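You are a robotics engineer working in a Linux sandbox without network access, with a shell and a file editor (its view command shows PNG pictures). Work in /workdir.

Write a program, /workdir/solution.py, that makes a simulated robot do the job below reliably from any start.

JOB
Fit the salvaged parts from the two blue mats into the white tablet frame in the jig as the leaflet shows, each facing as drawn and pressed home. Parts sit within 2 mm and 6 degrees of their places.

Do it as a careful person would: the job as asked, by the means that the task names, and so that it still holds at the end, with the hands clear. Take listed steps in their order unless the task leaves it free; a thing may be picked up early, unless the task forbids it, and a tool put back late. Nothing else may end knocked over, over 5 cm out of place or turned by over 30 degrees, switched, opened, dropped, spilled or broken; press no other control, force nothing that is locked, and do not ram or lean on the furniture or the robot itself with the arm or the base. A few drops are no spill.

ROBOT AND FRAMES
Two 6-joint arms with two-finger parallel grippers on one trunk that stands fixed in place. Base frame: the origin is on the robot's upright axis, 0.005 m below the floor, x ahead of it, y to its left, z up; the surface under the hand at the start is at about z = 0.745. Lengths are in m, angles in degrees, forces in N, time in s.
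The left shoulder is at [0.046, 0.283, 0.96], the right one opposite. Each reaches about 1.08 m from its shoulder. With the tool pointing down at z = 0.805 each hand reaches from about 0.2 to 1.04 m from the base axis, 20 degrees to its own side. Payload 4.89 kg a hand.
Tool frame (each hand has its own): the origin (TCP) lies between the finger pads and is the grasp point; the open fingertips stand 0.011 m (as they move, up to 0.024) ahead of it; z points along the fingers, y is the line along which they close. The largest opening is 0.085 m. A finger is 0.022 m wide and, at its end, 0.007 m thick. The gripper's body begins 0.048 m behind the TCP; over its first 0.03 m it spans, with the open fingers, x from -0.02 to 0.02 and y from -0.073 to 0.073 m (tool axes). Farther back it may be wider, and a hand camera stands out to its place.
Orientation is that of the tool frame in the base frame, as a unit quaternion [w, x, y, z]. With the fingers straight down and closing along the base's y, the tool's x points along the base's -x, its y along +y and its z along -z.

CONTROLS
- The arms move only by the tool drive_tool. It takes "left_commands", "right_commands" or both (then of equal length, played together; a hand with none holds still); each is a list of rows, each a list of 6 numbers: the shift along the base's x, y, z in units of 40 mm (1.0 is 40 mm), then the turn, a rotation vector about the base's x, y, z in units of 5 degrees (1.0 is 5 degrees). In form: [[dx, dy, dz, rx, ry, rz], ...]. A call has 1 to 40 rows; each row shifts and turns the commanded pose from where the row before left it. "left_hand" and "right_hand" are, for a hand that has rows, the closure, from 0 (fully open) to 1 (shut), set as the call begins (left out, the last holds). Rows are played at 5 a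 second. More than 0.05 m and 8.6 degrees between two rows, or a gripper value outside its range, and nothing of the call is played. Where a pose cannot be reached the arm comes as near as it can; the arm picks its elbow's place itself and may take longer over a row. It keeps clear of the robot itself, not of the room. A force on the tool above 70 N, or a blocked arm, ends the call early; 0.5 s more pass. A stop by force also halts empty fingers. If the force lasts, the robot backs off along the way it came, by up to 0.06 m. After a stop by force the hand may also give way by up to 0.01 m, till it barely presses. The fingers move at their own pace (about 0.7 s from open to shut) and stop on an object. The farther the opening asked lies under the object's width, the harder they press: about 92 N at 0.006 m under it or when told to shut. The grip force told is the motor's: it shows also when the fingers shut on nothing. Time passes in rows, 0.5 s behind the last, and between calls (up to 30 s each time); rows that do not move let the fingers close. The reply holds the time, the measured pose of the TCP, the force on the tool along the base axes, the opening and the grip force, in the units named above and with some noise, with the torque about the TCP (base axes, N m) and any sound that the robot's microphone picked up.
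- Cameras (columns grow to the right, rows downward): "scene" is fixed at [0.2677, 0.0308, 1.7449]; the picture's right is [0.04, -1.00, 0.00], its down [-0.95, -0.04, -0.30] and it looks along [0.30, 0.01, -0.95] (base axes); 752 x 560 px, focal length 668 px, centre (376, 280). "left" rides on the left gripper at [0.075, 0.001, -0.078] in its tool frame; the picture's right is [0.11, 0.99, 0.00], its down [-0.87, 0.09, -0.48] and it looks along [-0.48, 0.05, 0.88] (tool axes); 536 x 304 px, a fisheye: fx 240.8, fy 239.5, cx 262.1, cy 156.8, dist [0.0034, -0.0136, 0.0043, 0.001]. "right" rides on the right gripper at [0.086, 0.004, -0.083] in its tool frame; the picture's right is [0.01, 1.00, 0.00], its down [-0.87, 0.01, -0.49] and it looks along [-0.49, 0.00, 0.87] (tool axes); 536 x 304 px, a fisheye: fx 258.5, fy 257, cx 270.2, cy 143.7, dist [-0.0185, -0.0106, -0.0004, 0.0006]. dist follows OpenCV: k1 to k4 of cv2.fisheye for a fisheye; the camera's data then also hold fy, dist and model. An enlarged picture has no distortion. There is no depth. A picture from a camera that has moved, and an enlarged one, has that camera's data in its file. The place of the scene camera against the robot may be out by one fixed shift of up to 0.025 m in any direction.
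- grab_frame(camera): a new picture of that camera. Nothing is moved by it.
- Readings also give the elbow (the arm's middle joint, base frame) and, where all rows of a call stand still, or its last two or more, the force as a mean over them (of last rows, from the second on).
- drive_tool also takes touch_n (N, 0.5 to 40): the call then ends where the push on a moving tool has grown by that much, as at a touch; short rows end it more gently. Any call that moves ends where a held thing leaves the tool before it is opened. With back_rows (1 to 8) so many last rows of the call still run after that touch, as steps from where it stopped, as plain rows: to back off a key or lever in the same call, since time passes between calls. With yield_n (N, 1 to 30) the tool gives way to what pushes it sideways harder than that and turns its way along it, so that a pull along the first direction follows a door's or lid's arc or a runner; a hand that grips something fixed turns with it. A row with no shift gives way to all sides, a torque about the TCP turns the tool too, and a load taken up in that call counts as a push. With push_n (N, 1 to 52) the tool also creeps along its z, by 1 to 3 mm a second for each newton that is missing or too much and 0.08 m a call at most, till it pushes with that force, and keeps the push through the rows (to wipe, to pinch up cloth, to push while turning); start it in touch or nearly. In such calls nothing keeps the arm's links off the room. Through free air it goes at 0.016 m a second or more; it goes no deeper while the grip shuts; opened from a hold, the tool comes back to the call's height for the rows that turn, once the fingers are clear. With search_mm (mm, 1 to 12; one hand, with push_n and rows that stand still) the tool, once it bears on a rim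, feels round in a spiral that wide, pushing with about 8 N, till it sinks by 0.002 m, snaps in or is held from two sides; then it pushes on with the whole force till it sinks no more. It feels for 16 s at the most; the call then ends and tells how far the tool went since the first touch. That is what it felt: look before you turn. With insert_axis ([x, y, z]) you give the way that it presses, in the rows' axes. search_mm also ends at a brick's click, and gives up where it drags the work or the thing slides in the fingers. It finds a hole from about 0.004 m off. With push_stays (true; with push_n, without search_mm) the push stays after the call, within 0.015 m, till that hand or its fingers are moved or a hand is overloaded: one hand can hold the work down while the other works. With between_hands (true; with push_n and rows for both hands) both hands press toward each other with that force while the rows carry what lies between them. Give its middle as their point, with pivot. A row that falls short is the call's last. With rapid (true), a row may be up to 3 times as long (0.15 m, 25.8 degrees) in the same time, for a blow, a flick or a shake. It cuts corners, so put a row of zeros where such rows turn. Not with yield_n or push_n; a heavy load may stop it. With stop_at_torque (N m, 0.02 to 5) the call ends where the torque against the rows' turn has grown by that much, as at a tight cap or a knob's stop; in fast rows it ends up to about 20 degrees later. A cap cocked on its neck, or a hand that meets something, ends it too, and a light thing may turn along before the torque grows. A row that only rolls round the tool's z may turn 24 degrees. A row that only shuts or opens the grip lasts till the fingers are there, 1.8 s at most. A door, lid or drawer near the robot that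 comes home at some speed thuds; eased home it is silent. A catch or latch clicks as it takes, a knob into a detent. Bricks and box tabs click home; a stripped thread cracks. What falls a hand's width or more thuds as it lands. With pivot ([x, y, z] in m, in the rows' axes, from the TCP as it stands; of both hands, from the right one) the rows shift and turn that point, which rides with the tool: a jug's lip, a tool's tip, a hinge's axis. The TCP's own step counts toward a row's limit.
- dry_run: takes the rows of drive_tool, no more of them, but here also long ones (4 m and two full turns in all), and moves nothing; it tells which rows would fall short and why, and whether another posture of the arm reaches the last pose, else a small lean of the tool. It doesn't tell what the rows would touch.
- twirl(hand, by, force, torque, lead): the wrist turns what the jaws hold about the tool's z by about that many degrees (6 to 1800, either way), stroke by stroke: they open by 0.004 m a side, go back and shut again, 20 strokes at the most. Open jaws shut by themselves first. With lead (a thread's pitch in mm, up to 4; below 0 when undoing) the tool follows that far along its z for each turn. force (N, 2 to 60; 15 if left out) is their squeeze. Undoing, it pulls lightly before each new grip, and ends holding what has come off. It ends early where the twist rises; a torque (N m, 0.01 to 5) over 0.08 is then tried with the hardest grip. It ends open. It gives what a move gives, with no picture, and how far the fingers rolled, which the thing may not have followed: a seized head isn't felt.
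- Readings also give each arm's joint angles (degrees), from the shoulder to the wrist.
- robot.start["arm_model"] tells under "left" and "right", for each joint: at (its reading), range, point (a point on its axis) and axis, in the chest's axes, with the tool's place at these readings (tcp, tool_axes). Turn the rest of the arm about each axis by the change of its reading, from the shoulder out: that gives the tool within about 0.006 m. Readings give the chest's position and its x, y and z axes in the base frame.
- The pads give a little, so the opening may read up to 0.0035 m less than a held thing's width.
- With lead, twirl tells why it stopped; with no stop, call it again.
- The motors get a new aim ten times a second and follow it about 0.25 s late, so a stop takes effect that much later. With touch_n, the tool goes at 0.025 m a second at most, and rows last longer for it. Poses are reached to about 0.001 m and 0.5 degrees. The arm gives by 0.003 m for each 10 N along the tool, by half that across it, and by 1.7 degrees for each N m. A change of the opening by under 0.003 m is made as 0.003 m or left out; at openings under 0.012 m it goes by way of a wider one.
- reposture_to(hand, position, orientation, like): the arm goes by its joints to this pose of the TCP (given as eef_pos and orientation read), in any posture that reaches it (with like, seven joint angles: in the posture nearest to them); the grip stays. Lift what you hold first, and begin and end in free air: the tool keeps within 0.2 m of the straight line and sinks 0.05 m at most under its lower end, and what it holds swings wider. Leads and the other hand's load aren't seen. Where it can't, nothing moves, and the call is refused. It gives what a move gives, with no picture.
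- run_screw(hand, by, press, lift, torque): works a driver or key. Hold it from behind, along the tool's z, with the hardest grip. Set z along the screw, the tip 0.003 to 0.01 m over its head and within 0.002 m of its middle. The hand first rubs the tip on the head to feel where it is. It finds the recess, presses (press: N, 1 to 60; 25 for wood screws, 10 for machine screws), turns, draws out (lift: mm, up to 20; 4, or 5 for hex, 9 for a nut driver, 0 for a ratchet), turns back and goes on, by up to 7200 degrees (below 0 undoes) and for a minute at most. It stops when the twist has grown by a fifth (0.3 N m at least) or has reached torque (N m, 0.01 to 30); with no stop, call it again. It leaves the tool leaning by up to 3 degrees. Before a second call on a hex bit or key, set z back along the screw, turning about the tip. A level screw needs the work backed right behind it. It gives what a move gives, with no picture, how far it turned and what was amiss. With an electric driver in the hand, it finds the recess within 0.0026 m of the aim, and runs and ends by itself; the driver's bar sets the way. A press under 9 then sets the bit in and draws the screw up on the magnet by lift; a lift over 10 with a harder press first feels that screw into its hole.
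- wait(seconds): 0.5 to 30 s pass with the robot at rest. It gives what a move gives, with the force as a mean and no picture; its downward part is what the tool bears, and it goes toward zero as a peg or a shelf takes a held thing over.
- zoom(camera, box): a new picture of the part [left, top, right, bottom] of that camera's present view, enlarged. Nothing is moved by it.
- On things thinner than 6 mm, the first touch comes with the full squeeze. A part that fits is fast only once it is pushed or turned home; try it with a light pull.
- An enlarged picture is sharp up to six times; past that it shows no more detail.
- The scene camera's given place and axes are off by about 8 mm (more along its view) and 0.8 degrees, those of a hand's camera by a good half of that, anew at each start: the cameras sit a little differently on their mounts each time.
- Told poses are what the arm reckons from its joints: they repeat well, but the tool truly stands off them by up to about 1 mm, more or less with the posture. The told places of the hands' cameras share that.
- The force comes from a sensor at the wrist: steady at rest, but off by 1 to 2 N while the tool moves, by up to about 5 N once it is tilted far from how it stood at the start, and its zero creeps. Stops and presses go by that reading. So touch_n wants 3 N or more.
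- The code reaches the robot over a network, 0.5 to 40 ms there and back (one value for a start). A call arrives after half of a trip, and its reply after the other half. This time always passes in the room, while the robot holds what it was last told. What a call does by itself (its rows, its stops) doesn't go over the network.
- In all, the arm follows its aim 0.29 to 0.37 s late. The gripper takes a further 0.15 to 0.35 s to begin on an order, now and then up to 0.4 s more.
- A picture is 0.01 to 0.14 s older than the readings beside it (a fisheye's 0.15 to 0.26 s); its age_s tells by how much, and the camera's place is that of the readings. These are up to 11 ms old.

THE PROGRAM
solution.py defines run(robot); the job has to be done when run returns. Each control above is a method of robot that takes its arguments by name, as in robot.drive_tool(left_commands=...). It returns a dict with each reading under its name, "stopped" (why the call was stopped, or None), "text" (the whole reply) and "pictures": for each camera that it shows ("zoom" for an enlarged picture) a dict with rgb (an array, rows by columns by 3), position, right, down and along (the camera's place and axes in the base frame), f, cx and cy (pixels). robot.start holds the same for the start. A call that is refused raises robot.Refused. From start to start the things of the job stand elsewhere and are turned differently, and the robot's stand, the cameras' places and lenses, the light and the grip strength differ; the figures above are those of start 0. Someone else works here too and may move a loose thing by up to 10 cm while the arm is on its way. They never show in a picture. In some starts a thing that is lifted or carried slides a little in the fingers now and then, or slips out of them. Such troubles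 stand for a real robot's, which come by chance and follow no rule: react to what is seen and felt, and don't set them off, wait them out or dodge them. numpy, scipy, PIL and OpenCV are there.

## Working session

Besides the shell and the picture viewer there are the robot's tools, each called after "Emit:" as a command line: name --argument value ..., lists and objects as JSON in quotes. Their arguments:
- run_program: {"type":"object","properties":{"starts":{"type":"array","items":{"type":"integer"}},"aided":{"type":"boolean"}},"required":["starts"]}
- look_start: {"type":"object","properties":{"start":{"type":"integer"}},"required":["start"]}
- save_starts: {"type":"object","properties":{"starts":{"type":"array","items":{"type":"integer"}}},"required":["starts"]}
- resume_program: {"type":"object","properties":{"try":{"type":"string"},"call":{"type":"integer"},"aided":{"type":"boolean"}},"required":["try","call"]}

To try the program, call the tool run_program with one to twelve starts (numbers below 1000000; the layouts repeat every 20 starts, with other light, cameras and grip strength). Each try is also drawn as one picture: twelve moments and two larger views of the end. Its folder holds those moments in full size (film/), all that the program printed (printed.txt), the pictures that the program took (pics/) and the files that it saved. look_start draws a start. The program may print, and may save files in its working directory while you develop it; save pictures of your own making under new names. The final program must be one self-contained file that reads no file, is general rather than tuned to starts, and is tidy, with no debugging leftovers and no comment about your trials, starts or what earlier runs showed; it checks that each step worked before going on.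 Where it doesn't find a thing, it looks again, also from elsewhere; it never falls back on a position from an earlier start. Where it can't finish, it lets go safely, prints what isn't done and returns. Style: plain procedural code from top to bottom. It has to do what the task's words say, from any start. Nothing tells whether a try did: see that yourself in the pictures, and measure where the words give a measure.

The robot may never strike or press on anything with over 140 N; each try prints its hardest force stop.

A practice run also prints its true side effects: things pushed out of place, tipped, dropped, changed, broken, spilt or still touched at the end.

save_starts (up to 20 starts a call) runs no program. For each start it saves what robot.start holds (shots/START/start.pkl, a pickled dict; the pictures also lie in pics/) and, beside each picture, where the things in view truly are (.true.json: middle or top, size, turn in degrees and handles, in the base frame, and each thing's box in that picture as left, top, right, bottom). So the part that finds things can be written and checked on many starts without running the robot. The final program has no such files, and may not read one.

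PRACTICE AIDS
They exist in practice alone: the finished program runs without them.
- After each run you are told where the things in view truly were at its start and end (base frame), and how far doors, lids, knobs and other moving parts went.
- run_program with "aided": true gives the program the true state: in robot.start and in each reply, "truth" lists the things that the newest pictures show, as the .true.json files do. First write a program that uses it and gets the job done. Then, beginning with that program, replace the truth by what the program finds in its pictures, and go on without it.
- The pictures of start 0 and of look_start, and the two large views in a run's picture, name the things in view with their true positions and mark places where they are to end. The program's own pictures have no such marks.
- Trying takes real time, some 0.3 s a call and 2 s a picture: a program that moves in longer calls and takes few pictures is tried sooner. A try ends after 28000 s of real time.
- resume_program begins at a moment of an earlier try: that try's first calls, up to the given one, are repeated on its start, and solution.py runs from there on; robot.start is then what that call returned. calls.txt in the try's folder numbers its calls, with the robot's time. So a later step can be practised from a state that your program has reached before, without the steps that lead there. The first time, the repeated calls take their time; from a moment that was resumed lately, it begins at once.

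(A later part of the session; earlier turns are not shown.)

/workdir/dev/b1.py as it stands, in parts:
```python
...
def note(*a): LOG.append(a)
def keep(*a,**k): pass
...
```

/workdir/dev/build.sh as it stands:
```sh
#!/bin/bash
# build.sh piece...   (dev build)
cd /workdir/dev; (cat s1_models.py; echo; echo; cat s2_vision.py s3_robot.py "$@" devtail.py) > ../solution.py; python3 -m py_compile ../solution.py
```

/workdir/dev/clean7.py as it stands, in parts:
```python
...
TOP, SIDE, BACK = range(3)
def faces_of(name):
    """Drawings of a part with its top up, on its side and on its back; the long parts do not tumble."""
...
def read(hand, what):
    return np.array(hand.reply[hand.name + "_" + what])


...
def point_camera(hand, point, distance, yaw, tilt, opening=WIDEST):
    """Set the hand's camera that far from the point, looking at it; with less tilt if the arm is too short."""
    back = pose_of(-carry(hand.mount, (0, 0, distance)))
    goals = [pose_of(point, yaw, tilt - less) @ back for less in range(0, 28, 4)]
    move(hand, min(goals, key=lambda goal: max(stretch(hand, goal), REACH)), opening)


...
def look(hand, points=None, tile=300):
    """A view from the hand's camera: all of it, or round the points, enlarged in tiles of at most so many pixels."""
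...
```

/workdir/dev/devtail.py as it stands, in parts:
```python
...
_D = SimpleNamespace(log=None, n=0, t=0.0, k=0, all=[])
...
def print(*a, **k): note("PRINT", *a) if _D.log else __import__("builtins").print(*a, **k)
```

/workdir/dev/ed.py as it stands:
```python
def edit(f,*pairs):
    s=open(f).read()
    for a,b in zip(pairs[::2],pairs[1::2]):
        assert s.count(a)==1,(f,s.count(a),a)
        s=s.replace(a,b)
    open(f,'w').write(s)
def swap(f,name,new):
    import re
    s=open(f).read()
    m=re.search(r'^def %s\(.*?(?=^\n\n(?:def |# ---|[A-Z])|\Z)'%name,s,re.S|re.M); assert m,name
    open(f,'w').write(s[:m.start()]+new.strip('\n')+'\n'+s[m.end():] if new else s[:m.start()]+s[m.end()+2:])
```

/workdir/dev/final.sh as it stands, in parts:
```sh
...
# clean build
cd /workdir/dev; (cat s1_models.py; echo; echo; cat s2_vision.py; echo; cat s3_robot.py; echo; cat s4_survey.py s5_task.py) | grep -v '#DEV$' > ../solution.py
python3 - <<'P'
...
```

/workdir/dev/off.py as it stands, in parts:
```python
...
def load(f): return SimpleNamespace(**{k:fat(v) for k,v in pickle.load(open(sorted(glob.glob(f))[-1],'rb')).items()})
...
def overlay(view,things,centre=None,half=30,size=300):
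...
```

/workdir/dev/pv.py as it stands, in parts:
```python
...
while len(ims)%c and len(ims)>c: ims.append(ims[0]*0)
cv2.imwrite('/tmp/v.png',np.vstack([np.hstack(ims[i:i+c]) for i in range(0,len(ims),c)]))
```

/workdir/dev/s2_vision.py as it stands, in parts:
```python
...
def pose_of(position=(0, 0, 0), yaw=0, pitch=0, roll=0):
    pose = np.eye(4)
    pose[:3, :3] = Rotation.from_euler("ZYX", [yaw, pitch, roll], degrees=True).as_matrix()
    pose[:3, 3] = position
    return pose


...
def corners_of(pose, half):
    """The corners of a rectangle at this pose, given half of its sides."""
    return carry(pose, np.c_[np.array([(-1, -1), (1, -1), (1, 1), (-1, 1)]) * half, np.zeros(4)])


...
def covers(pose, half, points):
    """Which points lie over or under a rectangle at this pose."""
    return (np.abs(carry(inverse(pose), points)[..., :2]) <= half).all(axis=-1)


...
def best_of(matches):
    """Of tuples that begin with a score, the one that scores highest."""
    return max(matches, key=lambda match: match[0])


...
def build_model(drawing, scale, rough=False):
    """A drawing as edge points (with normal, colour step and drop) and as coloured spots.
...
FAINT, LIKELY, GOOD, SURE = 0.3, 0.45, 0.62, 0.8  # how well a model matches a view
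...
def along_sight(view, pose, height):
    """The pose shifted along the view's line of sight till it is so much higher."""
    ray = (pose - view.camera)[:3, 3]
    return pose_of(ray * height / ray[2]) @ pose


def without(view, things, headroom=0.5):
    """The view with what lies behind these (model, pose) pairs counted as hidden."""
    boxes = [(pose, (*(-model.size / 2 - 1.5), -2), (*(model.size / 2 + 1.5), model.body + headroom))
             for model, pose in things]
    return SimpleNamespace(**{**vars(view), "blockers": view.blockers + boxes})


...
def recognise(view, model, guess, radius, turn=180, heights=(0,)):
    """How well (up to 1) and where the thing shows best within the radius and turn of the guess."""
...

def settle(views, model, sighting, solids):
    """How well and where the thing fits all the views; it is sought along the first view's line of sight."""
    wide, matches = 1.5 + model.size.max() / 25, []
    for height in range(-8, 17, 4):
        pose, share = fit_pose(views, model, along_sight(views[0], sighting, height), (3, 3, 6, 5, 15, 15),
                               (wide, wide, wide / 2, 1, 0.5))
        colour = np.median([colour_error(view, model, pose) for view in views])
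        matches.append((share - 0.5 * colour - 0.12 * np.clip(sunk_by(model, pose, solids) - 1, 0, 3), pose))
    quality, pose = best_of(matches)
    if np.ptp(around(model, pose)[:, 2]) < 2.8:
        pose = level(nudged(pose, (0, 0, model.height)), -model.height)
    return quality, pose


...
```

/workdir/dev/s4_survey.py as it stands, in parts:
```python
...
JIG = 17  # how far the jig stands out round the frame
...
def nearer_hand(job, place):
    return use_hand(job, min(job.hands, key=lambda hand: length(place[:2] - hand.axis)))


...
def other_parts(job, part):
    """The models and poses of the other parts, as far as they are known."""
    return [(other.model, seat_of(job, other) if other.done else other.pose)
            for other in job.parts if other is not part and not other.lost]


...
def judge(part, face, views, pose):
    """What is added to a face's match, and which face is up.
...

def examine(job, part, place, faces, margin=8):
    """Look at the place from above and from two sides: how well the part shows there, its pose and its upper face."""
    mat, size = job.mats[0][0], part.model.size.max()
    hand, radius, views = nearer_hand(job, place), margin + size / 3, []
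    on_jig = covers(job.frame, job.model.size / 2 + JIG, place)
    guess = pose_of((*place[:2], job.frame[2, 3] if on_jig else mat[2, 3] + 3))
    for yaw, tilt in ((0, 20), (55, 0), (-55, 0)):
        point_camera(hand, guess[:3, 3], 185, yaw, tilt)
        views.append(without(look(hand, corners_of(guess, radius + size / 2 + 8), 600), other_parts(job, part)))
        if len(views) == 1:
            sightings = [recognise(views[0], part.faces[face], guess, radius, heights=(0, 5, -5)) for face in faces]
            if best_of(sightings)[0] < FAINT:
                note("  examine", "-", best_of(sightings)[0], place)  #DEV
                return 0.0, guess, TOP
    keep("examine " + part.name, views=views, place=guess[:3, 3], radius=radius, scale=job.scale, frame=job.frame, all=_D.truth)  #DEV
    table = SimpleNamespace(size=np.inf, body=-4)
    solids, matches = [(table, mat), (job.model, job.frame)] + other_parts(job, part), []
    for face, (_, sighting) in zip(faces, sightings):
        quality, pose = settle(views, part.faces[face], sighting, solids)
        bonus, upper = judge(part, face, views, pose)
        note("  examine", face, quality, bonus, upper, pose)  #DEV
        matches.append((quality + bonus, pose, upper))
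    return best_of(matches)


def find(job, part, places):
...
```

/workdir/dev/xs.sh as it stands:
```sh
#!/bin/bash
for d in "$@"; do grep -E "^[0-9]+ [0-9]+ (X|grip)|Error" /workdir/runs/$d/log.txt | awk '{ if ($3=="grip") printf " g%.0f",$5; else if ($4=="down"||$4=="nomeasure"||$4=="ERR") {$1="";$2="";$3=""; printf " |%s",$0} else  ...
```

```bash
cd /workdir/dev; OMP_NUM_THREADS=1 OPENBLAS_NUM_THREADS=1 python3 b4.py | tail -c 200
```

```text
Still running in the background as job /tmp/bash_jobs.1000/c4d3f2319ce9 (pid 14741).
```

```bash
cd /workdir/dev; cat > a.py <<'E'
exec(open('/workdir/dev/off.py').read())
R=pickle.load(open('/tmp/R4.pkl','rb')); print(len(R))
def kind(t): return 'ghost' if t is None else 'top' if t['tilt']<8 else 'back' if t['tilt']>172 else 'side' if 75<t['tilt']<105 else 'tilt' if t['tilt']>11 else 'top'
def old(res):
    r=[x for x in res if x[1]==0]
    return best_of(r) if max(x[2] for x in r)>=FAINT else None
def new(res):
    best=None
    for k in range(3):
        r=[x for x in res if x[1]==k and x[2]>FAINT]+([best] if best else [])
        if r: best=best_of(r)
        if best and best[0]>SURE: break
    return best
import collections
S=collections.Counter()
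for c,res,_ in R:
    k=kind(c[2]); o,n=old(res),new(res)
    f=lambda x:'none' if x is None else '%.2f f%d e%.1f v%d'%(x[0],x[3],x[5] or 0,x[1])
    for tag,x in (('o',o),('n',n)):
        q=x[0] if x else 0
        S[k,tag, ('ok' if x and x[5]<3 else 'off') if k!='ghost' else '', 'sure' if q>SURE else 'good' if q>GOOD else 'likely' if q>LIKELY else 'low']+=1
    if o is not n and abs((o[0] if o else 0)-(n[0] if n else 0))>0.08: print(c[0][8:-4],k,c[2] and c[2]['tilt'],'|',f(o),'|',f(n))
for k in sorted({(a,c,d) for a,b,c,d in S}): print(k,S[k[0],'o',k[1],k[2]],S[k[0],'n',k[1],k[2]])
E
python3 a.py; cat /tmp/bash_jobs.1000/c4d3f2319ce9/rc
```

```text
220
023_start126/k0136_three_square_shield_can tilt 39 | 0.68 f0 e0.5 v0 | 0.77 f0 e0.8 v2
028_start127/k0540_examine_long_shield_can tilt 36 | 0.51 f0 e3.0 v0 | 0.77 f0 e0.5 v2
028_start151/k0323_examine_flex_link tilt 49 | 0.49 f0 e0.3 v0 | 0.73 f0 e3.6 v1
025_start133/k0697_examine_side_key side 90 | 0.74 f1 e1.0 v0 | 0.84 f1 e0.7 v1
028_start155/k1576_examine_speaker back 173 | 0.78 f0 e3.1 v0 | 1.03 f0 e0.9 v1
025_start155/k1417_examine_side_key top 0 | 0.62 f0 e0.5 v0 | 0.77 f0 e0.5 v2
028_start155/k2006_examine_battery top 5 | 0.75 f0 e9.2 v0 | 1.00 f0 e0.3 v2
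037_start304/k0372_examine_side_key top 0 | 0.42 f0 e43.9 v0 | 0.87 f0 e0.7 v1
025_start127/k0808_examine_side_key ghost None | 0.19 f0 e0.0 v0 | 0.35 f0 e0.0 v1
025_start127/k0848_examine_side_key ghost None | 0.25 f0 e0.0 v0 | 0.38 f1 e0.0 v2
025_start127/k1816_examine_speaker ghost None | 0.23 f2 e0.0 v0 | -0.01 f1 e0.0 v0
('back', 'off', 'good') 1 0
('back', 'ok', 'good') 4 4
('back', 'ok', 'likely') 1 1
('back', 'ok', 'sure') 26 27
('ghost', '', 'good') 1 1
('ghost', '', 'likely') 6 6
('ghost', '', 'low') 11 11
('ghost', '', 'sure') 1 1
('side', 'ok', 'good') 23 21
('side', 'ok', 'likely') 5 5
('side', 'ok', 'sure') 25 27
('tilt', 'off', 'good') 0 1
('tilt', 'off', 'likely') 1 1
('tilt', 'ok', 'good') 8 8
('tilt', 'ok', 'likely') 2 0
('tilt', 'ok', 'sure') 44 45
('top', 'off', 'good') 1 0
('top', 'off', 'low') 1 0
('top', 'ok', 'good') 4 4
('top', 'ok', 'sure') 55 57cat: /tmp/bash_jobs.1000/c4d3f2319ce9/rc: No such file or directory
```

```bash
cd /workdir/dev; cat > a2.py <<'E'
exec(open('/workdir/dev/ed.py').read())
swap('s4_survey.py','examine','''
def examine(job, part, place, faces, margin=8):
    """Look at the place from above and from two sides: how well the part shows there, its pose and its upper face."""
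    mat, size = job.mats[0][0], part.model.size.max()
    hand, radius, views = nearer_hand(job, place), margin + size / 3, []
    on_jig = covers(job.frame, job.model.size / 2 + JIG, place)
    guess = pose_of((*place[:2], job.frame[2, 3] if on_jig else mat[2, 3] + 3))
    for yaw, tilt in ((0, 20), (55, 0), (-55, 0)):
        point_camera(hand, guess[:3, 3], 185, yaw, tilt)
        views.append(without(look(hand, corners_of(guess, radius + size / 2 + 8), 600), other_parts(job, part)))
    keep("examine " + part.name, views=views, place=guess[:3, 3], radius=radius, scale=job.scale, frame=job.frame, all=_D.truth)  #DEV
    table = SimpleNamespace(size=np.inf, body=-4)
    solids, best = [(table, mat), (job.model, job.frame)] + other_parts(job, part), (0.0, guess, TOP)
    for view in views:
        for face in faces:
            quality, pose = recognise(view, part.faces[face], guess, radius, heights=(0, 5, -5))
            if quality > FAINT:
                quality, pose = settle(views, view, part.faces[face], pose, solids)
                bonus, upper = judge(part, face, views, pose)
                note("  examine", face, quality, bonus, upper, pose)  #DEV
                best = best_of([best, (quality + bonus, pose, upper)])
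        if best[0] > SURE:
            break
    return best
''')
edit('s2_vision.py','''def settle(views, model, sighting, solids):
    """How well and where the thing fits all the views; it is sought along the first view's line of sight."""
''','''def settle(views, first, model, sighting, solids):
    """How well and where the thing fits all the views; it is sought along the line on which it was first sighted."""
''','along_sight(views[0], sighting, height)','along_sight(first, sighting, height)')
E
while [ ! -f /tmp/bash_jobs.1000/c4d3f2319ce9/rc ]; do sleep 5; done; python3 a.py | grep -i ghost; python3 a2.py; ./build.sh s4_survey.py s5_task.py x13.py
```

```text
025_start127/k0808_examine_side_key ghost None | 0.19 f0 e0.0 v0 | 0.35 f0 e0.0 v1
025_start127/k0848_examine_side_key ghost None | 0.25 f0 e0.0 v0 | 0.38 f1 e0.0 v2
025_start127/k1816_examine_speaker ghost None | 0.23 f2 e0.0 v0 | -0.01 f1 e0.0 v0
025_start155/k0376_examine_square_shield_can ghost None | 0.20 f2 e0.0 v0 | 0.29 f2 e0.0 v1
026_start155/k0975_examine_narrow_board ghost None | 0.40 f1 e0.0 v0 | 0.60 f1 e0.0 v2
028_start127/k0557_examine_long_shield_can ghost None | none | 0.31 f0 e0.0 v2
028_start127/k1031_examine_long_shield_can ghost None | 0.55 f2 e0.0 v0 | 0.65 f2 e0.0 v2
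028_start151/k0428_examine_flex_link ghost None | 0.57 f0 e0.0 v0 | 0.90 f0 e0.0 v2
('ghost', '', 'good') 2 3
('ghost', '', 'likely') 17 17
('ghost', '', 'low') 26 24
('ghost', '', 'sure') 6 7
```

```bash
cd /workdir/dev; grep -n "def settle" -A3 s2_vision.py; grep -n "sticks_out\|abs(turned)" s5_task.py; grep -n "def examine" -A24 s4_survey.py | cut -c1-130; tail -3 ../solution.py | cut -c1-100; grep -c NAMES ../solution.py
```

```text
366:def settle(views, first, model, sighting, solids):
367-    """How well and where the thing fits all the views; it is sought along the line on which it was first sighted."""
368-    wide, matches = 1.5 + model.size.max() / 25, []
369-    for height in range(-8, 17, 4):
274:    return length(offset[:2, 3]) < 28 and offset[2, 2] > 0.98 and abs(turned) < 5
285:    sticks_out = 0.7 if part.face == SIDE else min(2 * half - 2.5, 12.5)
286:    roll = LOWEST_LEAN + np.degrees(np.arcsin(sticks_out / 22))
288:    hand, grip = nearer_hand(job, bay[:3, 3]), leaning(pose_of((0, half - sticks_out, 0), -90), LOWEST_LEAN)
188:def examine(job, part, place, faces, margin=8):
189-    """Look at the place from above and from two sides: how well the part shows there, its pose and its upper face."""
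190-    mat, size = job.mats[0][0], part.model.size.max()
191-    hand, radius, views = nearer_hand(job, place), margin + size / 3, []
192-    on_jig = covers(job.frame, job.model.size / 2 + JIG, place)
193-    guess = pose_of((*place[:2], job.frame[2, 3] if on_jig else mat[2, 3] + 3))
194-    for yaw, tilt in ((0, 20), (55, 0), (-55, 0)):
195-        point_camera(hand, guess[:3, 3], 185, yaw, tilt)
196-        views.append(without(look(hand, corners_of(guess, radius + size / 2 + 8), 600), other_parts(job, part)))
197-    keep("examine " + part.name, views=views, place=guess[:3, 3], radius=radius, scale=job.scale, frame=job.frame, all=_D.trut
198-    table = SimpleNamespace(size=np.inf, body=-4)
199-    solids, best = [(table, mat), (job.model, job.frame)] + other_parts(job, part), (0.0, guess, TOP)
200-    for view in views:
201-        for face in faces:
202-            quality, pose = recognise(view, part.faces[face], guess, radius, heights=(0, 5, -5))
203-            if quality > FAINT:
204-                quality, pose = settle(views, view, part.faces[face], pose, solids)
205-                bonus, upper = judge(part, face, views, pose)
206-                note("  examine", face, quality, bonus, upper, pose)  #DEV
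207-                best = best_of([best, (quality + bonus, pose, upper)])
208-        if best[0] > SURE:
209-            break
210-    return best
211-
212-
    def mishap(*a): pass

def print(*a, **k): note("PRINT", *a) if _D.log else __import__("builtins").print(*a, **k)
2
```

```bash
cd /workdir/dev; cat > a.py <<'E'
exec(open('/workdir/dev/off.py').read())
R=pickle.load(open('/tmp/R4.pkl','rb')); ims=[]
for c,res,_ in R:
    if c[2] is None and best_of(res)[0]>0.59:
        d=load(c[0]); b=best_of(res); m=build_model(faces_of(c[1])[b[3]],d.scale,b[3]!=0)
        im=overlay(d.views[b[1]],[(m,b[4])],size=220); cv2.putText(im,'%s %.2f'%(c[1][:8],b[0]),(2,14),0,0.5,(255,0,255),1); ims.append(im)
while len(ims)%6: ims.append(ims[0]*0)
from PIL import Image
Image.fromarray(np.vstack([np.hstack(ims[i:i+6]) for i in range(0,len(ims),6)])).save('/tmp/v.png')
E
python3 a.py
```

```text
(no output)
```

View /tmp/v.png

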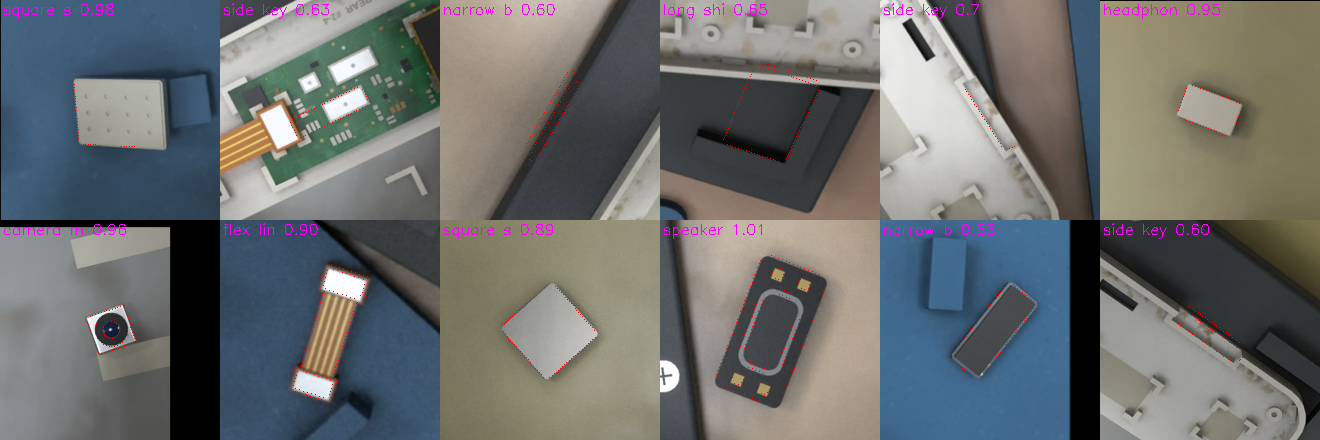

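Emit:
run_program --starts '[316,304]' --aided true

```text
start 316: the program ran to its end; ended at 1107 s after 481 calls; force stops 0; side effects: none; picture: runs/040_start316/film.png
truly, at the start (base frame, m): flat tablet battery middle [0.547, -0.377, 0.758], turned 72.0 degrees; flat tablet battery middle [0.53, -0.484, 0.758], turned 102.0 degrees; black tablet speaker middle [0.375, -0.329, 0.759], turned -82.0 degrees; black tablet speaker middle [0.364, -0.396, 0.759], turned -106.0 degrees; green main board middle [0.437, -0.408, 0.758], turned -104.0 degrees; teal charging board middle [0.574, 0.278, 0.758], turned -67.0 degrees; long shield can middle [0.512, 0.262, 0.757], turned -58.0 degrees; square shield can middle [0.538, 0.202, 0.757], turned 135.0 degrees; orange flex link middle [0.464, 0.213, 0.757], turned -44.0 degrees; white headphone jack middle [0.406, 0.187, 0.759], turned -61.0 degrees; gold aerial block middle [0.575, 0.152, 0.758], turned -34.0 degrees; camera module middle [0.504, 0.138, 0.759], turned -82.0 degrees; red buzzer motor middle [0.441, 0.123, 0.759], turned -61.0 degrees; narrow blue board middle [0.62, 0.199, 0.758], turned -61.0 degrees; grey side key middle [0.354, -0.455, 0.759], turned -127.0 degrees; bare tablet frame middle [0.548, -0.111, 0.76], turned -94.0 degrees
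truly, at the end (base frame, m): flat tablet battery middle [0.547, -0.377, 0.758], turned 72.0 degrees; flat tablet battery middle [0.53, -0.484, 0.758], turned 102.0 degrees; black tablet speaker middle [0.375, -0.329, 0.759], turned -82.0 degrees; black tablet speaker middle [0.364, -0.396, 0.759], turned -106.0 degrees; green main board middle [0.437, -0.408, 0.758], turned -104.0 degrees; teal charging board middle [0.574, 0.278, 0.758], turned -67.0 degrees; long shield can middle [0.512, 0.261, 0.757], turned -58.0 degrees; square shield can middle [0.564, 0.189, 0.751], turned -102.0 degrees; orange flex link middle [0.496, 0.168, 0.751], turned -12.0 degrees; white headphone jack middle [0.406, 0.187, 0.759], turned -61.0 degrees; gold aerial block middle [0.6, 0.178, 0.751], turned -98.0 degrees; camera module middle [0.504, 0.138, 0.759], turned -82.0 degrees; red buzzer motor middle [0.551, -0.088, 0.762], turned 69.0 degrees; narrow blue board middle [0.621, 0.199, 0.758], turned -59.0 degrees; grey side key middle [0.354, -0.455, 0.759], turned -127.0 degrees; bare tablet frame middle [0.55, -0.109, 0.76], turned -94.0 degrees

start 304: the program ran to its end; ended at 1073 s after 470 calls; force stops 0; side effects: none; picture: runs/040_start304/film.png
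truly, at the start (base frame, m): flat tablet battery middle [0.616, 0.447, 0.751], turned 113.0 degrees; flat tablet battery middle [0.622, 0.341, 0.751], turned 73.0 degrees; black tablet speaker middle [0.425, 0.433, 0.751], turned 73.0 degrees; black tablet speaker middle [0.694, -0.158, 0.751], turned 1.0 degrees; green main board middle [0.51, 0.379, 0.751], turned 86.0 degrees; teal charging board middle [0.433, 0.38, 0.75], turned -1.0 degrees; long shield can middle [0.622, -0.154, 0.75], turned 84.0 degrees; square shield can middle [0.618, -0.221, 0.75], turned 103.0 degrees; orange flex link middle [0.547, -0.171, 0.75], turned 99.0 degrees; white headphone jack middle [0.477, -0.168, 0.752], turned 86.0 degrees; gold aerial block middle [0.696, -0.259, 0.751], turned -24.0 degrees; camera module middle [0.473, -0.242, 0.752], turned 76.0 degrees; red buzzer motor middle [0.55, -0.26, 0.751], turned 85.0 degrees; narrow blue board middle [0.626, -0.282, 0.75], turned -26.0 degrees; grey side key middle [0.436, 0.316, 0.751], turned 119.0 degrees; green parts mat middle [0.59, -0.443, 0.744], turned -99.0 degrees
truly, at the end (base frame, m): flat tablet battery middle [0.616, 0.447, 0.751], turned 113.0 degrees; flat tablet battery middle [0.622, 0.341, 0.751], turned 73.0 degrees; black tablet speaker middle [0.425, 0.433, 0.751], turned 73.0 degrees; black tablet speaker middle [0.694, -0.158, 0.751], turned 1.0 degrees; green main board middle [0.51, 0.379, 0.751], turned 86.0 degrees; teal charging board middle [0.458, 0.406, 0.744], turned -175.0 degrees; long shield can middle [0.648, -0.129, 0.743], turned 4.0 degrees; square shield can middle [0.618, -0.221, 0.75], turned 103.0 degrees; orange flex link middle [0.547, -0.171, 0.75], turned 99.0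 degrees; white headphone jack middle [0.477, -0.168, 0.752], turned 86.0 degrees; gold aerial block middle [0.696, -0.259, 0.751], turned -24.0 degrees; camera module middle [0.473, -0.242, 0.752], turned 76.0 degrees; red buzzer motor middle [0.55, -0.26, 0.751], turned 85.0 degrees; narrow blue board middle [0.651, -0.257, 0.744], turned -175.0 degrees; grey side key middle [0.436, 0.316, 0.751], turned 119.0 degrees; blue parts mat middle [0.583, -0.218, 0.744], turned -89.0 degrees
```

```bash
cd /workdir/dev; ./xs.sh 040_start316 040_start304; grep -c "leant on" ../runs/040_*/log.txt
```

```text
 g18
87 flex l q 1.03 face 0 0 [-2 -1 2] g17 | down 90 [0 1 6]
111 flex l q 0.68 face 1 90 [0 1 6] g18 | down 158 [-0 4 4]
135 flex l q 0.85 face 2 180 [-0 4 2] g18 | down 89 [0 1 6]
159 flex l q 0.74 face 1 90 [0 1 6] g18 | down 22 [-0 5 4]
183 flex l q 0.99 face 0 0 [-0 5 2] g18 g18
224 square q 0.87 face 0 0 [ 0 -1 1] g17 | down 105 [0 0 9]
248 square q 0.81 face 2 180 [0 8 1] g18 | down 79 [0 1 9]
272 square q 0.84 face 0 0 [-0 9 1] g18 | down 101 [0 2 9]
296 square q 0.79 face 2 180 [-0 10 1] g19 | down 79 [0 2 9]
320 square q 0.76 face 0 0 [-0 10 1] g18 | ERR the right arm was stopped: stopped in row 17 (right hand): the held thing left the tool; the commanded pose is now the measured one g18
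357 aerial q 1.13 face 0 0 [0 0 2] g18 | down 90 [0 2 6]
381 aerial q 0.78 face 1 90 [0 2 6] g19 | down 158 [-0 4 4]
405 aerial q 0.91 face 2 180 [-0 3 2] g18 | down 90 [1 2 6]
429 aerial q 0.77 face 1 90 [0 1 6] g19 | down 22 [-0 4 4]
453 aerial q 1.12 face 0 0 [-0 4 2] g18 g17
raise arm was stopped: %s" % (hand.name, hand.reply["stopped"]))
RuntimeError: arm was stopped: stopped in row 19 (right hand): the held thing left the tool; the commanded pose is now the measured one
raise arm was stopped: %s" % (hand.name, hand.reply["stopped"]))
RuntimeError: arm was stopped: stopped in row 19 (right hand): the held thing left the tool; the commanded pose is now the measured one g14
87 narrow q 1.10 face 0 0 [ 0 -0 2] g16 | down 86 [-1 2 5]
111 narrow q 0.81 face 1 90 [-1 3 5] g18 | down 159 [-0 6 3]
135 narrow q 0.97 face 2 180 [-0 6 2] g14 | down 94 [-1 1 5]
159 narrow q 0.64 face 1 90 [-1 2 5] g15 | down 22 [-1 4 3]
183 narrow q 1.02 face 0 0 [-1 4 2] g16 g18
224 chargi q 0.97 face 0 0 [0 1 2] g17 | down 101 [-1 3 10]
248 chargi q 0.90 face 2 180 [-1 10 2] g16 | down 79 [-1 2 10]
272 chargi q 0.90 face 0 0 [-1 11 2] g17 | down 102 [-1 3 10]
296 chargi q 0.78 face 2 180 [ 0 11 2] g16 | down 79 [-1 2 10]
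320 chargi q 1.02 face 0 0 [-1 11 2] g19 g15
361 long s q 0.89 face 0 0 [-1 -0 1] g17 | down 100 [-1 2 9]
385 long s q 0.87 face 2 180 [-1 11 1] g15 | down 79 [-1 2 9]
409 long s q 0.80 face 0 0 [-0 10 1] g16 | down 101 [0 2 9]
433 long s q 0.92 face 2 180 [ 0 11 1] g23 | down 80 [-1 3 9]
457 long s q 0.93 face 0 0 [-1 11 1] g15../runs/040_start304/log.txt:0
../runs/040_start316/log.txt:0
```

```bash
cd /workdir/dev; grep -q '^LIMIT' x8.py || echo 'LIMIT = 3000' >> x8.py; sed -i 's/^SEED = .*/SEED = 2/' x8.py; ./build.sh s4_survey.py s5_task.py x8.py; cat sm.py | head -60
```

```text
import sys,re,glob
V_=('-v' in sys.argv)
for d in [a for a in sys.argv[1:] if a!='-v']:
    print(d); line=''; last=None
    for l in open(d+'/log.txt'):
        w=l.split()
        if len(w)<3 or not w[0].isdigit(): continue
        k=w[2]
        P=lambda i=0:[float(x) for x in re.findall(r'<([^>]*)>',l)[i].replace('|','').split()]
        V=lambda i=0:[float(x) for x in re.findall(r'\[([^\]]*)\]',l)[i].split()]
        if k=='.':
            if 'heard' in l: line+='*'+re.search(r'heard: *(\w+)',l).group(1)+' '
            if 'stopped' in l and 'as much as' not in l and 'left the tool' not in l: line+='STOP@'+w[0]+' '
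            continue
        if k=='=====':
            if 'tip' in w: s='TIP'+w[-1]
            elif 'slide' in w: s='SLIDE'
            else:
                p=P(); i=w.index('face'); s='%s%s>%s'%(w[i-1][0],w[i+1],w[i+2])+('(%.0f,%.0f,%.0f,%.0f c%.0f)'%(p[0],p[1],p[3],p[4],float(w[i+3])) if w[3]==last and not fresh else '')
            if w[3]==last and not fresh: line+='\n    %s %s '%(w[0],s)
            else: print(line); line=w[0].rjust(4)+' '+w[3][:6].ljust(6)+' '+s[0]+' '
            last=w[3]; fresh=False
        elif k=='spot' and float(l.split('<')[0].split()[-1])<0.6: line+='spot:%s %s '%(w[3],l.split('<')[0].split()[-1])
        elif k=='see' and float(w[3])<0.62: line+='q%.2f '%float(w[3])
        elif k=='frame' and w[3]=='again': line+='FA '
        elif k=='frame' and (float(w[3])<0.8 or max(map(abs,P()[:3]))>2): line+='F%.2f(%.1f,%.1f,%.1f) '%(float(w[3]),*P()[:3])
        elif k=='search': line+='S%s '%l.split('<')[0].split()[-1][:4]
        elif k=='examine': line+='e%s:%.0f '%(w[3],100*float(w[4])) if V_ else {'0':'e','-':'x'}.get(w[3],'')
        elif k=='change' and V_: line+='c%.0f '%(100*float(w[3]))
        elif k=='TRUE': line+='{none} ' if w[3]=='none' else '{%s° %.0f,%.0f,%.0f e%.0f} '%(w[4],*V(),(V(1)[0]**2+V(1)[1]**2)**.5)
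        elif k=='touched' and (V_ or abs(float(w[3]))>1.5): line+='t%.1f '%float(w[3])
        elif k=='grip': line+='g%.0f/%.1f '%(float(w[4]),float(w[6]))+('w%.1f '%float(w[3]) if abs(float(w[3]))>1 else '')
        elif k in('hover','slid'):
            p=P()
            if V_ or float(w[3])<.6 or max(abs(p[0]),abs(p[1]))>1: line+='%s%.1f(%.1f,%.1f) '%(k[0],float(w[3]),p[0],p[1])
        elif k=='landed': line+='L%.1f '%P()[2]
        elif k=='released':
            p=P()
            if V_ or max(abs(p[0]),abs(p[1]),abs(p[3])/4)>.8: line+='R[%.1f %.1f %.0f] '%(p[0],p[1],p[3])
        elif k=='top' and V_: line+='T%.1f '%float(w[3])
        elif k=='pressed': line+='P%.0f '%V()[2]
        elif k=='flat': line+='flat%.1f '%(max(V())); fresh=max(V())<.9
        elif k in('NO','ERR','Traceback','real','STOP'):
            s=' '.join(w[(k=='ERR')+2:])
            for a,b in(('dev drop','DROP'),('did not get','MISS'),('not where','GONE'),('left the tool','SLIP'),('slipped','SLIP'),('come free','STUCK'),('this way up','NOSNAP'),('not reach','REACH')):
                if a in s: s=b
            line+=s[:100]+' '
    print(line)
```

Emit:
run_program --starts '[301,305]' --aided true

```text
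start 301: the program ran to its end; ended at 11717 s after 3000 calls; force stops 0; side effects: none; picture: runs/041_start301/film.png
truly, at the start (base frame, m): flat tablet battery middle [0.715, 0.561, 0.757], turned -103.0 degrees; flat tablet battery middle [0.707, 0.466, 0.757], turned -79.0 degrees; black tablet speaker middle [0.521, 0.514, 0.757], turned -86.0 degrees; black tablet speaker middle [0.8, -0.007, 0.756], turned -9.0 degrees; green main board middle [0.599, 0.515, 0.757], turned 121.0 degrees; teal charging board middle [0.517, 0.569, 0.756], turned 154.0 degrees; long shield can middle [0.73, -0.017, 0.755], turned 66.0 degrees; square shield can middle [0.747, -0.068, 0.755], turned 117.0 degrees; orange flex link middle [0.662, -0.034, 0.755], turned -109.0 degrees; white headphone jack middle [0.592, -0.045, 0.757], turned 112.0 degrees; gold aerial block middle [0.75, -0.13, 0.756], turned -80.0 degrees; camera module middle [0.675, -0.119, 0.757], turned -79.0 degrees; red buzzer motor middle [0.605, -0.118, 0.756], turned -79.0 degrees; narrow blue board middle [0.817, -0.095, 0.755], turned -96.0 degrees; grey side key middle [0.516, 0.455, 0.757], turned -90.0 degrees; blue parts mat middle [0.705, -0.075, 0.749], turned -79.0 degrees
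truly, at the end (base frame, m): flat tablet battery middle [0.715, 0.561, 0.757], turned -103.0 degrees; flat tablet battery middle [0.707, 0.466, 0.757], turned -79.0 degrees; black tablet speaker middle [0.521, 0.514, 0.757], turned -89.0 degrees; black tablet speaker middle [0.799, -0.009, 0.756], turned -9.0 degrees; green main board middle [0.642, 0.186, 0.761], turned -85.0 degrees; teal charging board middle [0.65, 0.094, 0.762], turned -85.0 degrees; long shield can middle [0.682, 0.133, 0.757], turned 65.0 degrees; square shield can middle [0.642, 0.186, 0.763], turned 95.0 degrees; orange flex link middle [0.661, -0.037, 0.755], turned -109.0 degrees; white headphone jack middle [0.591, -0.048, 0.757], turned 112.0 degrees; gold aerial block middle [0.749, -0.132, 0.756], turned -80.0 degrees; camera module middle [0.674, -0.122, 0.757], turned -79.0 degrees; red buzzer motor middle [0.605, -0.12, 0.756], turned -79.0 degrees; narrow blue board middle [0.817, -0.098, 0.755], turned -96.0 degrees; grey side key middle [0.516, 0.455, 0.757], turned -90.0 degrees; blue parts mat middle [0.704, -0.077, 0.749], turned -79.0 degrees

start 305: the program ran to its end; ended at 2656 s after 1235 calls; force stops 0; side effects: none; picture: runs/041_start305/film.png
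truly, at the start (base frame, m): flat tablet battery middle [0.566, 0.415, 0.756], turned 76.0 degrees; flat tablet battery middle [0.579, 0.322, 0.756], turned -78.0 degrees; black tablet speaker middle [0.392, 0.405, 0.756], turned -53.0 degrees; black tablet speaker middle [0.599, -0.192, 0.756], turned 10.0 degrees; green main board middle [0.47, 0.352, 0.756], turned 92.0 degrees; teal charging board middle [0.394, 0.357, 0.755], turned 15.0 degrees; long shield can middle [0.526, -0.19, 0.754], turned -76.0 degrees; square shield can middle [0.533, -0.246, 0.754], turned -112.0 degrees; orange flex link middle [0.46, -0.202, 0.754], turned -110.0 degrees; white headphone jack middle [0.4, -0.215, 0.756], turned -83.0 degrees; gold aerial block middle [0.542, -0.306, 0.755], turned -83.0 degrees; camera module middle [0.472, -0.292, 0.756], turned -83.0 degrees; red buzzer motor middle [0.408, -0.285, 0.756], turned -83.0 degrees; narrow blue board middle [0.607, -0.281, 0.755], turned -83.0 degrees; grey side key middle [0.399, 0.294, 0.757], turned -86.0 degrees; green parts mat middle [0.511, -0.483, 0.747], turned -64.0 degrees
truly, at the end (base frame, m): flat tablet battery middle [0.579, 0.081, 0.758], turned -89.0 degrees; flat tablet battery middle [0.58, 0.001, 0.758], turned -89.0 degrees; black tablet speaker middle [0.544, 0.14, 0.758], turned -89.0 degrees; black tablet speaker middle [0.554, -0.06, 0.758], turned -89.0 degrees; green main board middle [0.505, 0.053, 0.758], turned -89.0 degrees; teal charging board middle [0.506, -0.039, 0.757], turned -90.0 degrees; long shield can middle [0.504, 0.09, 0.76], turned -89.0 degrees; square shield can middle [0.505, 0.053, 0.76], turned 90.0 degrees; orange flex link middle [0.506, -0.012, 0.76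], turned -89.0 degrees; white headphone jack middle [0.5, 0.141, 0.758], turned -89.0 degrees; gold aerial block middle [0.589, 0.132, 0.757], turned 90.0 degrees; camera module middle [0.624, 0.139, 0.759], turned -89.0 degrees; red buzzer motor middle [0.599, -0.06, 0.758], turned 90.0 degrees; narrow blue board middle [0.628, -0.051, 0.757], turned -89.0 degrees; grey side key middle [0.603, 0.159, 0.758], turned -89.0 degrees; white battery middle [0.457, -0.51, 0.755], turned -64.0 degrees
```

```bash
cd /workdir/runs; python3 ../dev/sm.py 041_start305 | cut -c1-260; python3 ../dev/sm.py 041_start301 | cut -c1-300 | head -40
```

```text
041_start305
ee
  69 chargi l g16/2.7 DROP e{0° -308,-159,-1 e0} 
    97 l0>seat(0,0,90,0 c7) g16/3.6 L2.3 *snap P13 
 126 main   l g17/4.1 DROP e{0° -153,-114,-12 e0} 
    154 l0>seat(-51,0,180,0 c6) g16/4.5 L2.1 *snap P5 
 184 square r g17/3.0 DROP e{0° 263,-34,-9 e0} 
    214 SLIDE e{0° 269,-53,-9 e1} 
    229 r0>seat(0,0,0,0 c7) g16/1.7 SLIP eeeee{17° -8,-41,4 e0} 
    267 l0>seat(-0,-7,90,0 c13) g0/0.1 w-6.9 MISS eeeeeeeee{16° -8,-40,4 e250} 
    306 r0>seat(-14,0,0,25 c13) g0/-4.3 w-16.0 MISS eeeeeeeeee{16° -9,-39,4 e1} 
    352 l0>seat(10,-0,180,25 c18) g17/-1.7 L1.7 *snap P22 
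 386 long   r q0.32 GONE e{0° 233,-55,-9 e0} 
    398 r0>seat(-0,-9,90,0 c14) g13/2.0 DROP e{0° 14,-52,4 e1} 
    422 l0>seat(0,0,0,0 c12) g18/1.4 L1.2 *snap P42 
 457 flex   r g16/4.5 DROP e{4° 116,-71,5 e0} 
    487 r0>seat(0,0,90,0 c14) g16/4.1 L3.1 *snap P12 
 516 headph r g28/3.1 DROP e{0° 161,-124,-11 e0} 
    546 l0>seat(0,0,180,0 c7) g29/4.5 h0.8(-1.1,-0.1) L1.0 *snap P18 
 577 side   l g41/3.7 DROP e{0° -181,-50,-11 e1} 
    601 l0>seat(0,0,90,0 c6) g41/3.3 L3.1 *snap P6 
 625 camera r g22/3.9 DROP e{0° 178,-32,-11 e1} 
    655 l0>seat(0,0,0,0 c7) g22/3.9 L-0.2 *snap 
 679 aerial r g17/3.5 DROP e{0° 246,-11,-8 e0} 
    709 r0>bay(0,0,90,0 c14) g10/3.0 e{0° 0,16,1 e1} 
    731 l0>seat(0,0,0,0 c6) g17/3.2 h0.4(0.5,-0.0) s0.6(-0.7,0.0) L2.7 *snap P19 
 763 buzzer r g15/4.5 DROP e{0° 185,-34,-11 e0} 
    793 r0>seat(0,0,0,0 c7) g17/3.7 h0.7(-1.2,0.4) L0.6 *snap P7 
 821 narrow r g18/4.2 DROP e{0° 232,53,-8 e0} 
    851 r0>bay(0,8,90,0 c16) g17/3.2 e{0° 0,16,1 e1} 
    873 r0>seat(0,0,90,0 c7) g17/3.0 L2.3 F1.00(2.8,0.6,0.4) *snap P8 
 904 speake l g17/3.7 DROP e{0° -196,-68,-11 e1} 
    932 l0>seat(0,0,0,0 c6) g16/3.7 L1.4 P51 flat0.0 
 976 speake r g16/4.2 DROP e{0° 224,34,0 e0} 
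    1006 r0>seat(0,0,0,0 c7) g17/3.3 L1.3 P53 flat0.3 
1050 batter l g17/3.5 DROP e{9° -206,23,-3 e1} 
    1078 l0>seat(0,0,90,0 c7) g18/7.2 L4.0 P51 flat0.2 
1121 batter l g17/4.4 DROP e{0° -182,20,-12 e1} 
    1149 l0>seat(0,0,90,0 c7) g1/0.2 w-6.3 MISS e{0° -183,20,-12 e1} 
    1164 l0>seat(-0,-16,90,0 c16) g0/0.0 w-6.7 MISS e{0° -184,20,-11 e1} 
    1179 l0>seat(-0,-42,90,25 c27) g18/-2.3 h0.9(-0.5,-1.0) L0.2 P46 flat0.3 real 2402.771 cpu 571.625 
041_start301
e
  63 chargi l g20/4.3 DROP e{0° -377,-124,-9 e1} 
    91 l0>seat(0,0,90,0 c7) g15/3.3 h0.8(0.5,-1.1) L2.4 *snap P20 
 122 main   l g21/3.3 DROP e{1° -50,-58,3 e1} 
    150 l0>seat(-51,0,0,0 c7) g18/3.1 h1.0(1.4,-0.2) L1.0 *snap P14 
 179 square r g15/2.5 DROP e{7° 107,-23,2 e0} 
    209 r0>seat(-10,0,0,25 c15) g16/-3.7 h0.6(0.3,0.2) L0.4 *snap P0 
 239 long   l g21/2.7 DROP e{0° 45,-26,0 e0} 
    267 l0>seat(-0,-10,90,25 c17) g1/-4.2 w-7.2 MISS F0.99(2.2,-1.5,1.9) eeeeeeeee{1° 43,-24,-3 e24} 
    298 l1>bay(0,0,180,0 c23) g67/16.6 w-2.5 MISS eeeeeeee{1° 43,-25,-3 e24} 
    328 l1>bay(6,-0,180,0 c26) g73/16.1 w-2.5 MISS eeeeeeeee{1° 43,-25,-3 e25} 
    358 SLIDE F0.32(0.6,-1.7,0.1) FA eeeeeeeeeeeeeee{1° 42,-32,-3 e119} 
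    406 l0>seat(0,0,90,0 c8) g0/7.0 w-7.2 MISS eeeeeeeeeeeeeee{1° 42,-33,-3 e114} 
    449 l2>bay(-0,-5,90,25 c24) g1/0.1 w-6.5 MISS eeeeeeeeeeeeeee{0° 42,-32,-4 e98} 
    492 l2>bay(7,-0,180,25 c25) g0/-3.6 w-7.1 MISS eeeeeeeeeeeeeee{0° 42,-32,-4 e113} 
    536 SLIDE F0.99(3.1,-4.5,-0.2) eeeeeeeeeeeeeee{1° 40,-25,-3 e108} 
    578 l2>bay(-0,-3,90,25 c20) g0/1.7 w-7.2 MISS eeeeeeeeeeeeeee{1° 40,-26,-3 e93} 
    622 l2>bay(7,-0,180,25 c25) g0/-1.7 w-7.4 MISS eeeeeeeeeeeeeee{1° 40,-25,-3 e109} 
    665 SLIDE eeeeeeeeeeeeeeeS0.64 eeeS0.63 eeeS0.53 eeeS0.48 eeeS0.55 eeeS0.27 S0.63 eeeS0.27 S0.00 S0.45 S0.76 eeeS0.60 eeeS0.54 eeeS0.48 eeeS0.50 eeeS0.44 eeeS0.59 eeeS0.27 S0.35 eeeS0.28 S0.49 S0.49 S0.49 S0.44 S0.45 S0.38 S0.48 S0.40 S0.45 S0.44 S0.21 S0.60 S0.43 S0.33 S0.43 S0.25 S0.41 S0.00 S
    1022 l0>seat(-10,0,0,25 c14) g0/1.7 w-7.1 MISS F0.98(-2.7,-3.8,0.2) eeeeeeeeeeeeS0.31 eeS0.59 eeeS0.49 eeS0.45 eeeS0.38 eeeS0.27 S0.61 eeeS0.43 eeeS0.00 S0.46 S0.32 eeeS0.63 eeeS0.55 eeeS0.49 eeeS0.31 eeeS0.44 eeeS0.58 eeeS0.27 S0.29 S0.28 S0.33 S0.48 S0.44 S0.46 S0.43 S0.44 S0.48 S0.43 S0.45 S0
    1373 SLIDE eeeeeeeeeeeeS0.32 eeS0.57 eeeS0.61 eeeS0.46 eeeS0.39 eeeS0.27 S0.63 eeeS0.31 eeeS0.19 S0.46 S0.49 eeeS0.34 eeeS0.54 eeeS0.50 eeeS0.31 eeeS0.45 eeeS0.57 eeeS0.27 S0.29 S0.33 eeeS0.31 S0.38 S0.49 S0.49 S0.45 S0.42 S0.48 S0.40 S0.37 S0.43 S0.39 S0.40 S0.59 S0.23 S0.47 S0.25 S0.00 S0.00 S
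    1729 l0>seat(-0,-10,90,25 c19) g7/-1.5 w-7.2 MISS eeeeeeeeeee{1° 44,-21,-3 e141} 
    1770 l2>bay(-0,-3,90,25 c28) g3/-4.2 w-6.5 MISS eeeeeeeeeeeeS0.34 eeeS0.62 eeeS0.58 eeeS0.46 eeeS0.40 eeeS0.27 S0.61 eeeS0.36 eeS0.45 S0.45 S0.15 S0.39 eeeS0.43 eeS0.49 eeS0.36 eeeS0.44 eeeS0.56 eeeS0.27 S0.28 S0.28 S0.31 S0.43 S0.46 S0.41 S0.41 S0.44 S0.49 S0.41 S0.34 S0.44 S0.32 S0.52 S0.50 S0
    2123 r0>seat(-4,0,0,25 c22) g0/1.1 w-7.4 MISS eeeeeeeeeeeeS0.32 eeeS0.53 eeeS0.54 eeeS0.45 eeeS0.39 eeeS0.27 S0.62 eeeS0.41 eeeS0.45 S0.46 S0.32 eeeS0.26 S0.54 eeS0.51 eeeS0.28 S0.45 eeeS0.65 eeeS0.26 S0.34 eeeS0.33 eeeS0.29 S0.48 S0.46 S0.46 S0.41 S0.42 S0.47 S0.41 S0.36 S0.45 S0.56 S0.59 S0.53
    2481 SLIDE eeeeeeeeeeeS0.42 eeeS0.62 eeeS0.42 eeeS0.59 eeeS0.45 eeeS0.21 S0.64 eeeS0.37 eeeS0.00 S0.45 S0.59 eeeS0.36 eeeS0.28 S0.55 eeeS0.47 eeeS0.43 eeeS0.58 eeeS0.27 S0.41 eeeS0.33 eeeS0.37 S0.44 S0.46 S0.45 S0.40 S0.41 S0.49 S0.42 S0.00 S0.44 S0.73 eeeS0.51 S0.51 S0.36 S0.24 S0.23 S0.00 S0.0
    2843 l2>bay(0,4,90,0 c16) g0/7.3 w-6.9 MISS eeeeeeeeeeeeS0.44 eeeS0.63 eeeS0.38 eeeS0.45 eeeS0.62 eeeS0.27 S0.61 eeeS0.25 S0.45 S0.47 S0.37 eeSTOP Traceback (most recent call last): Traceback (most recent call last): real 14705.885 cpu 8459.570 
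```

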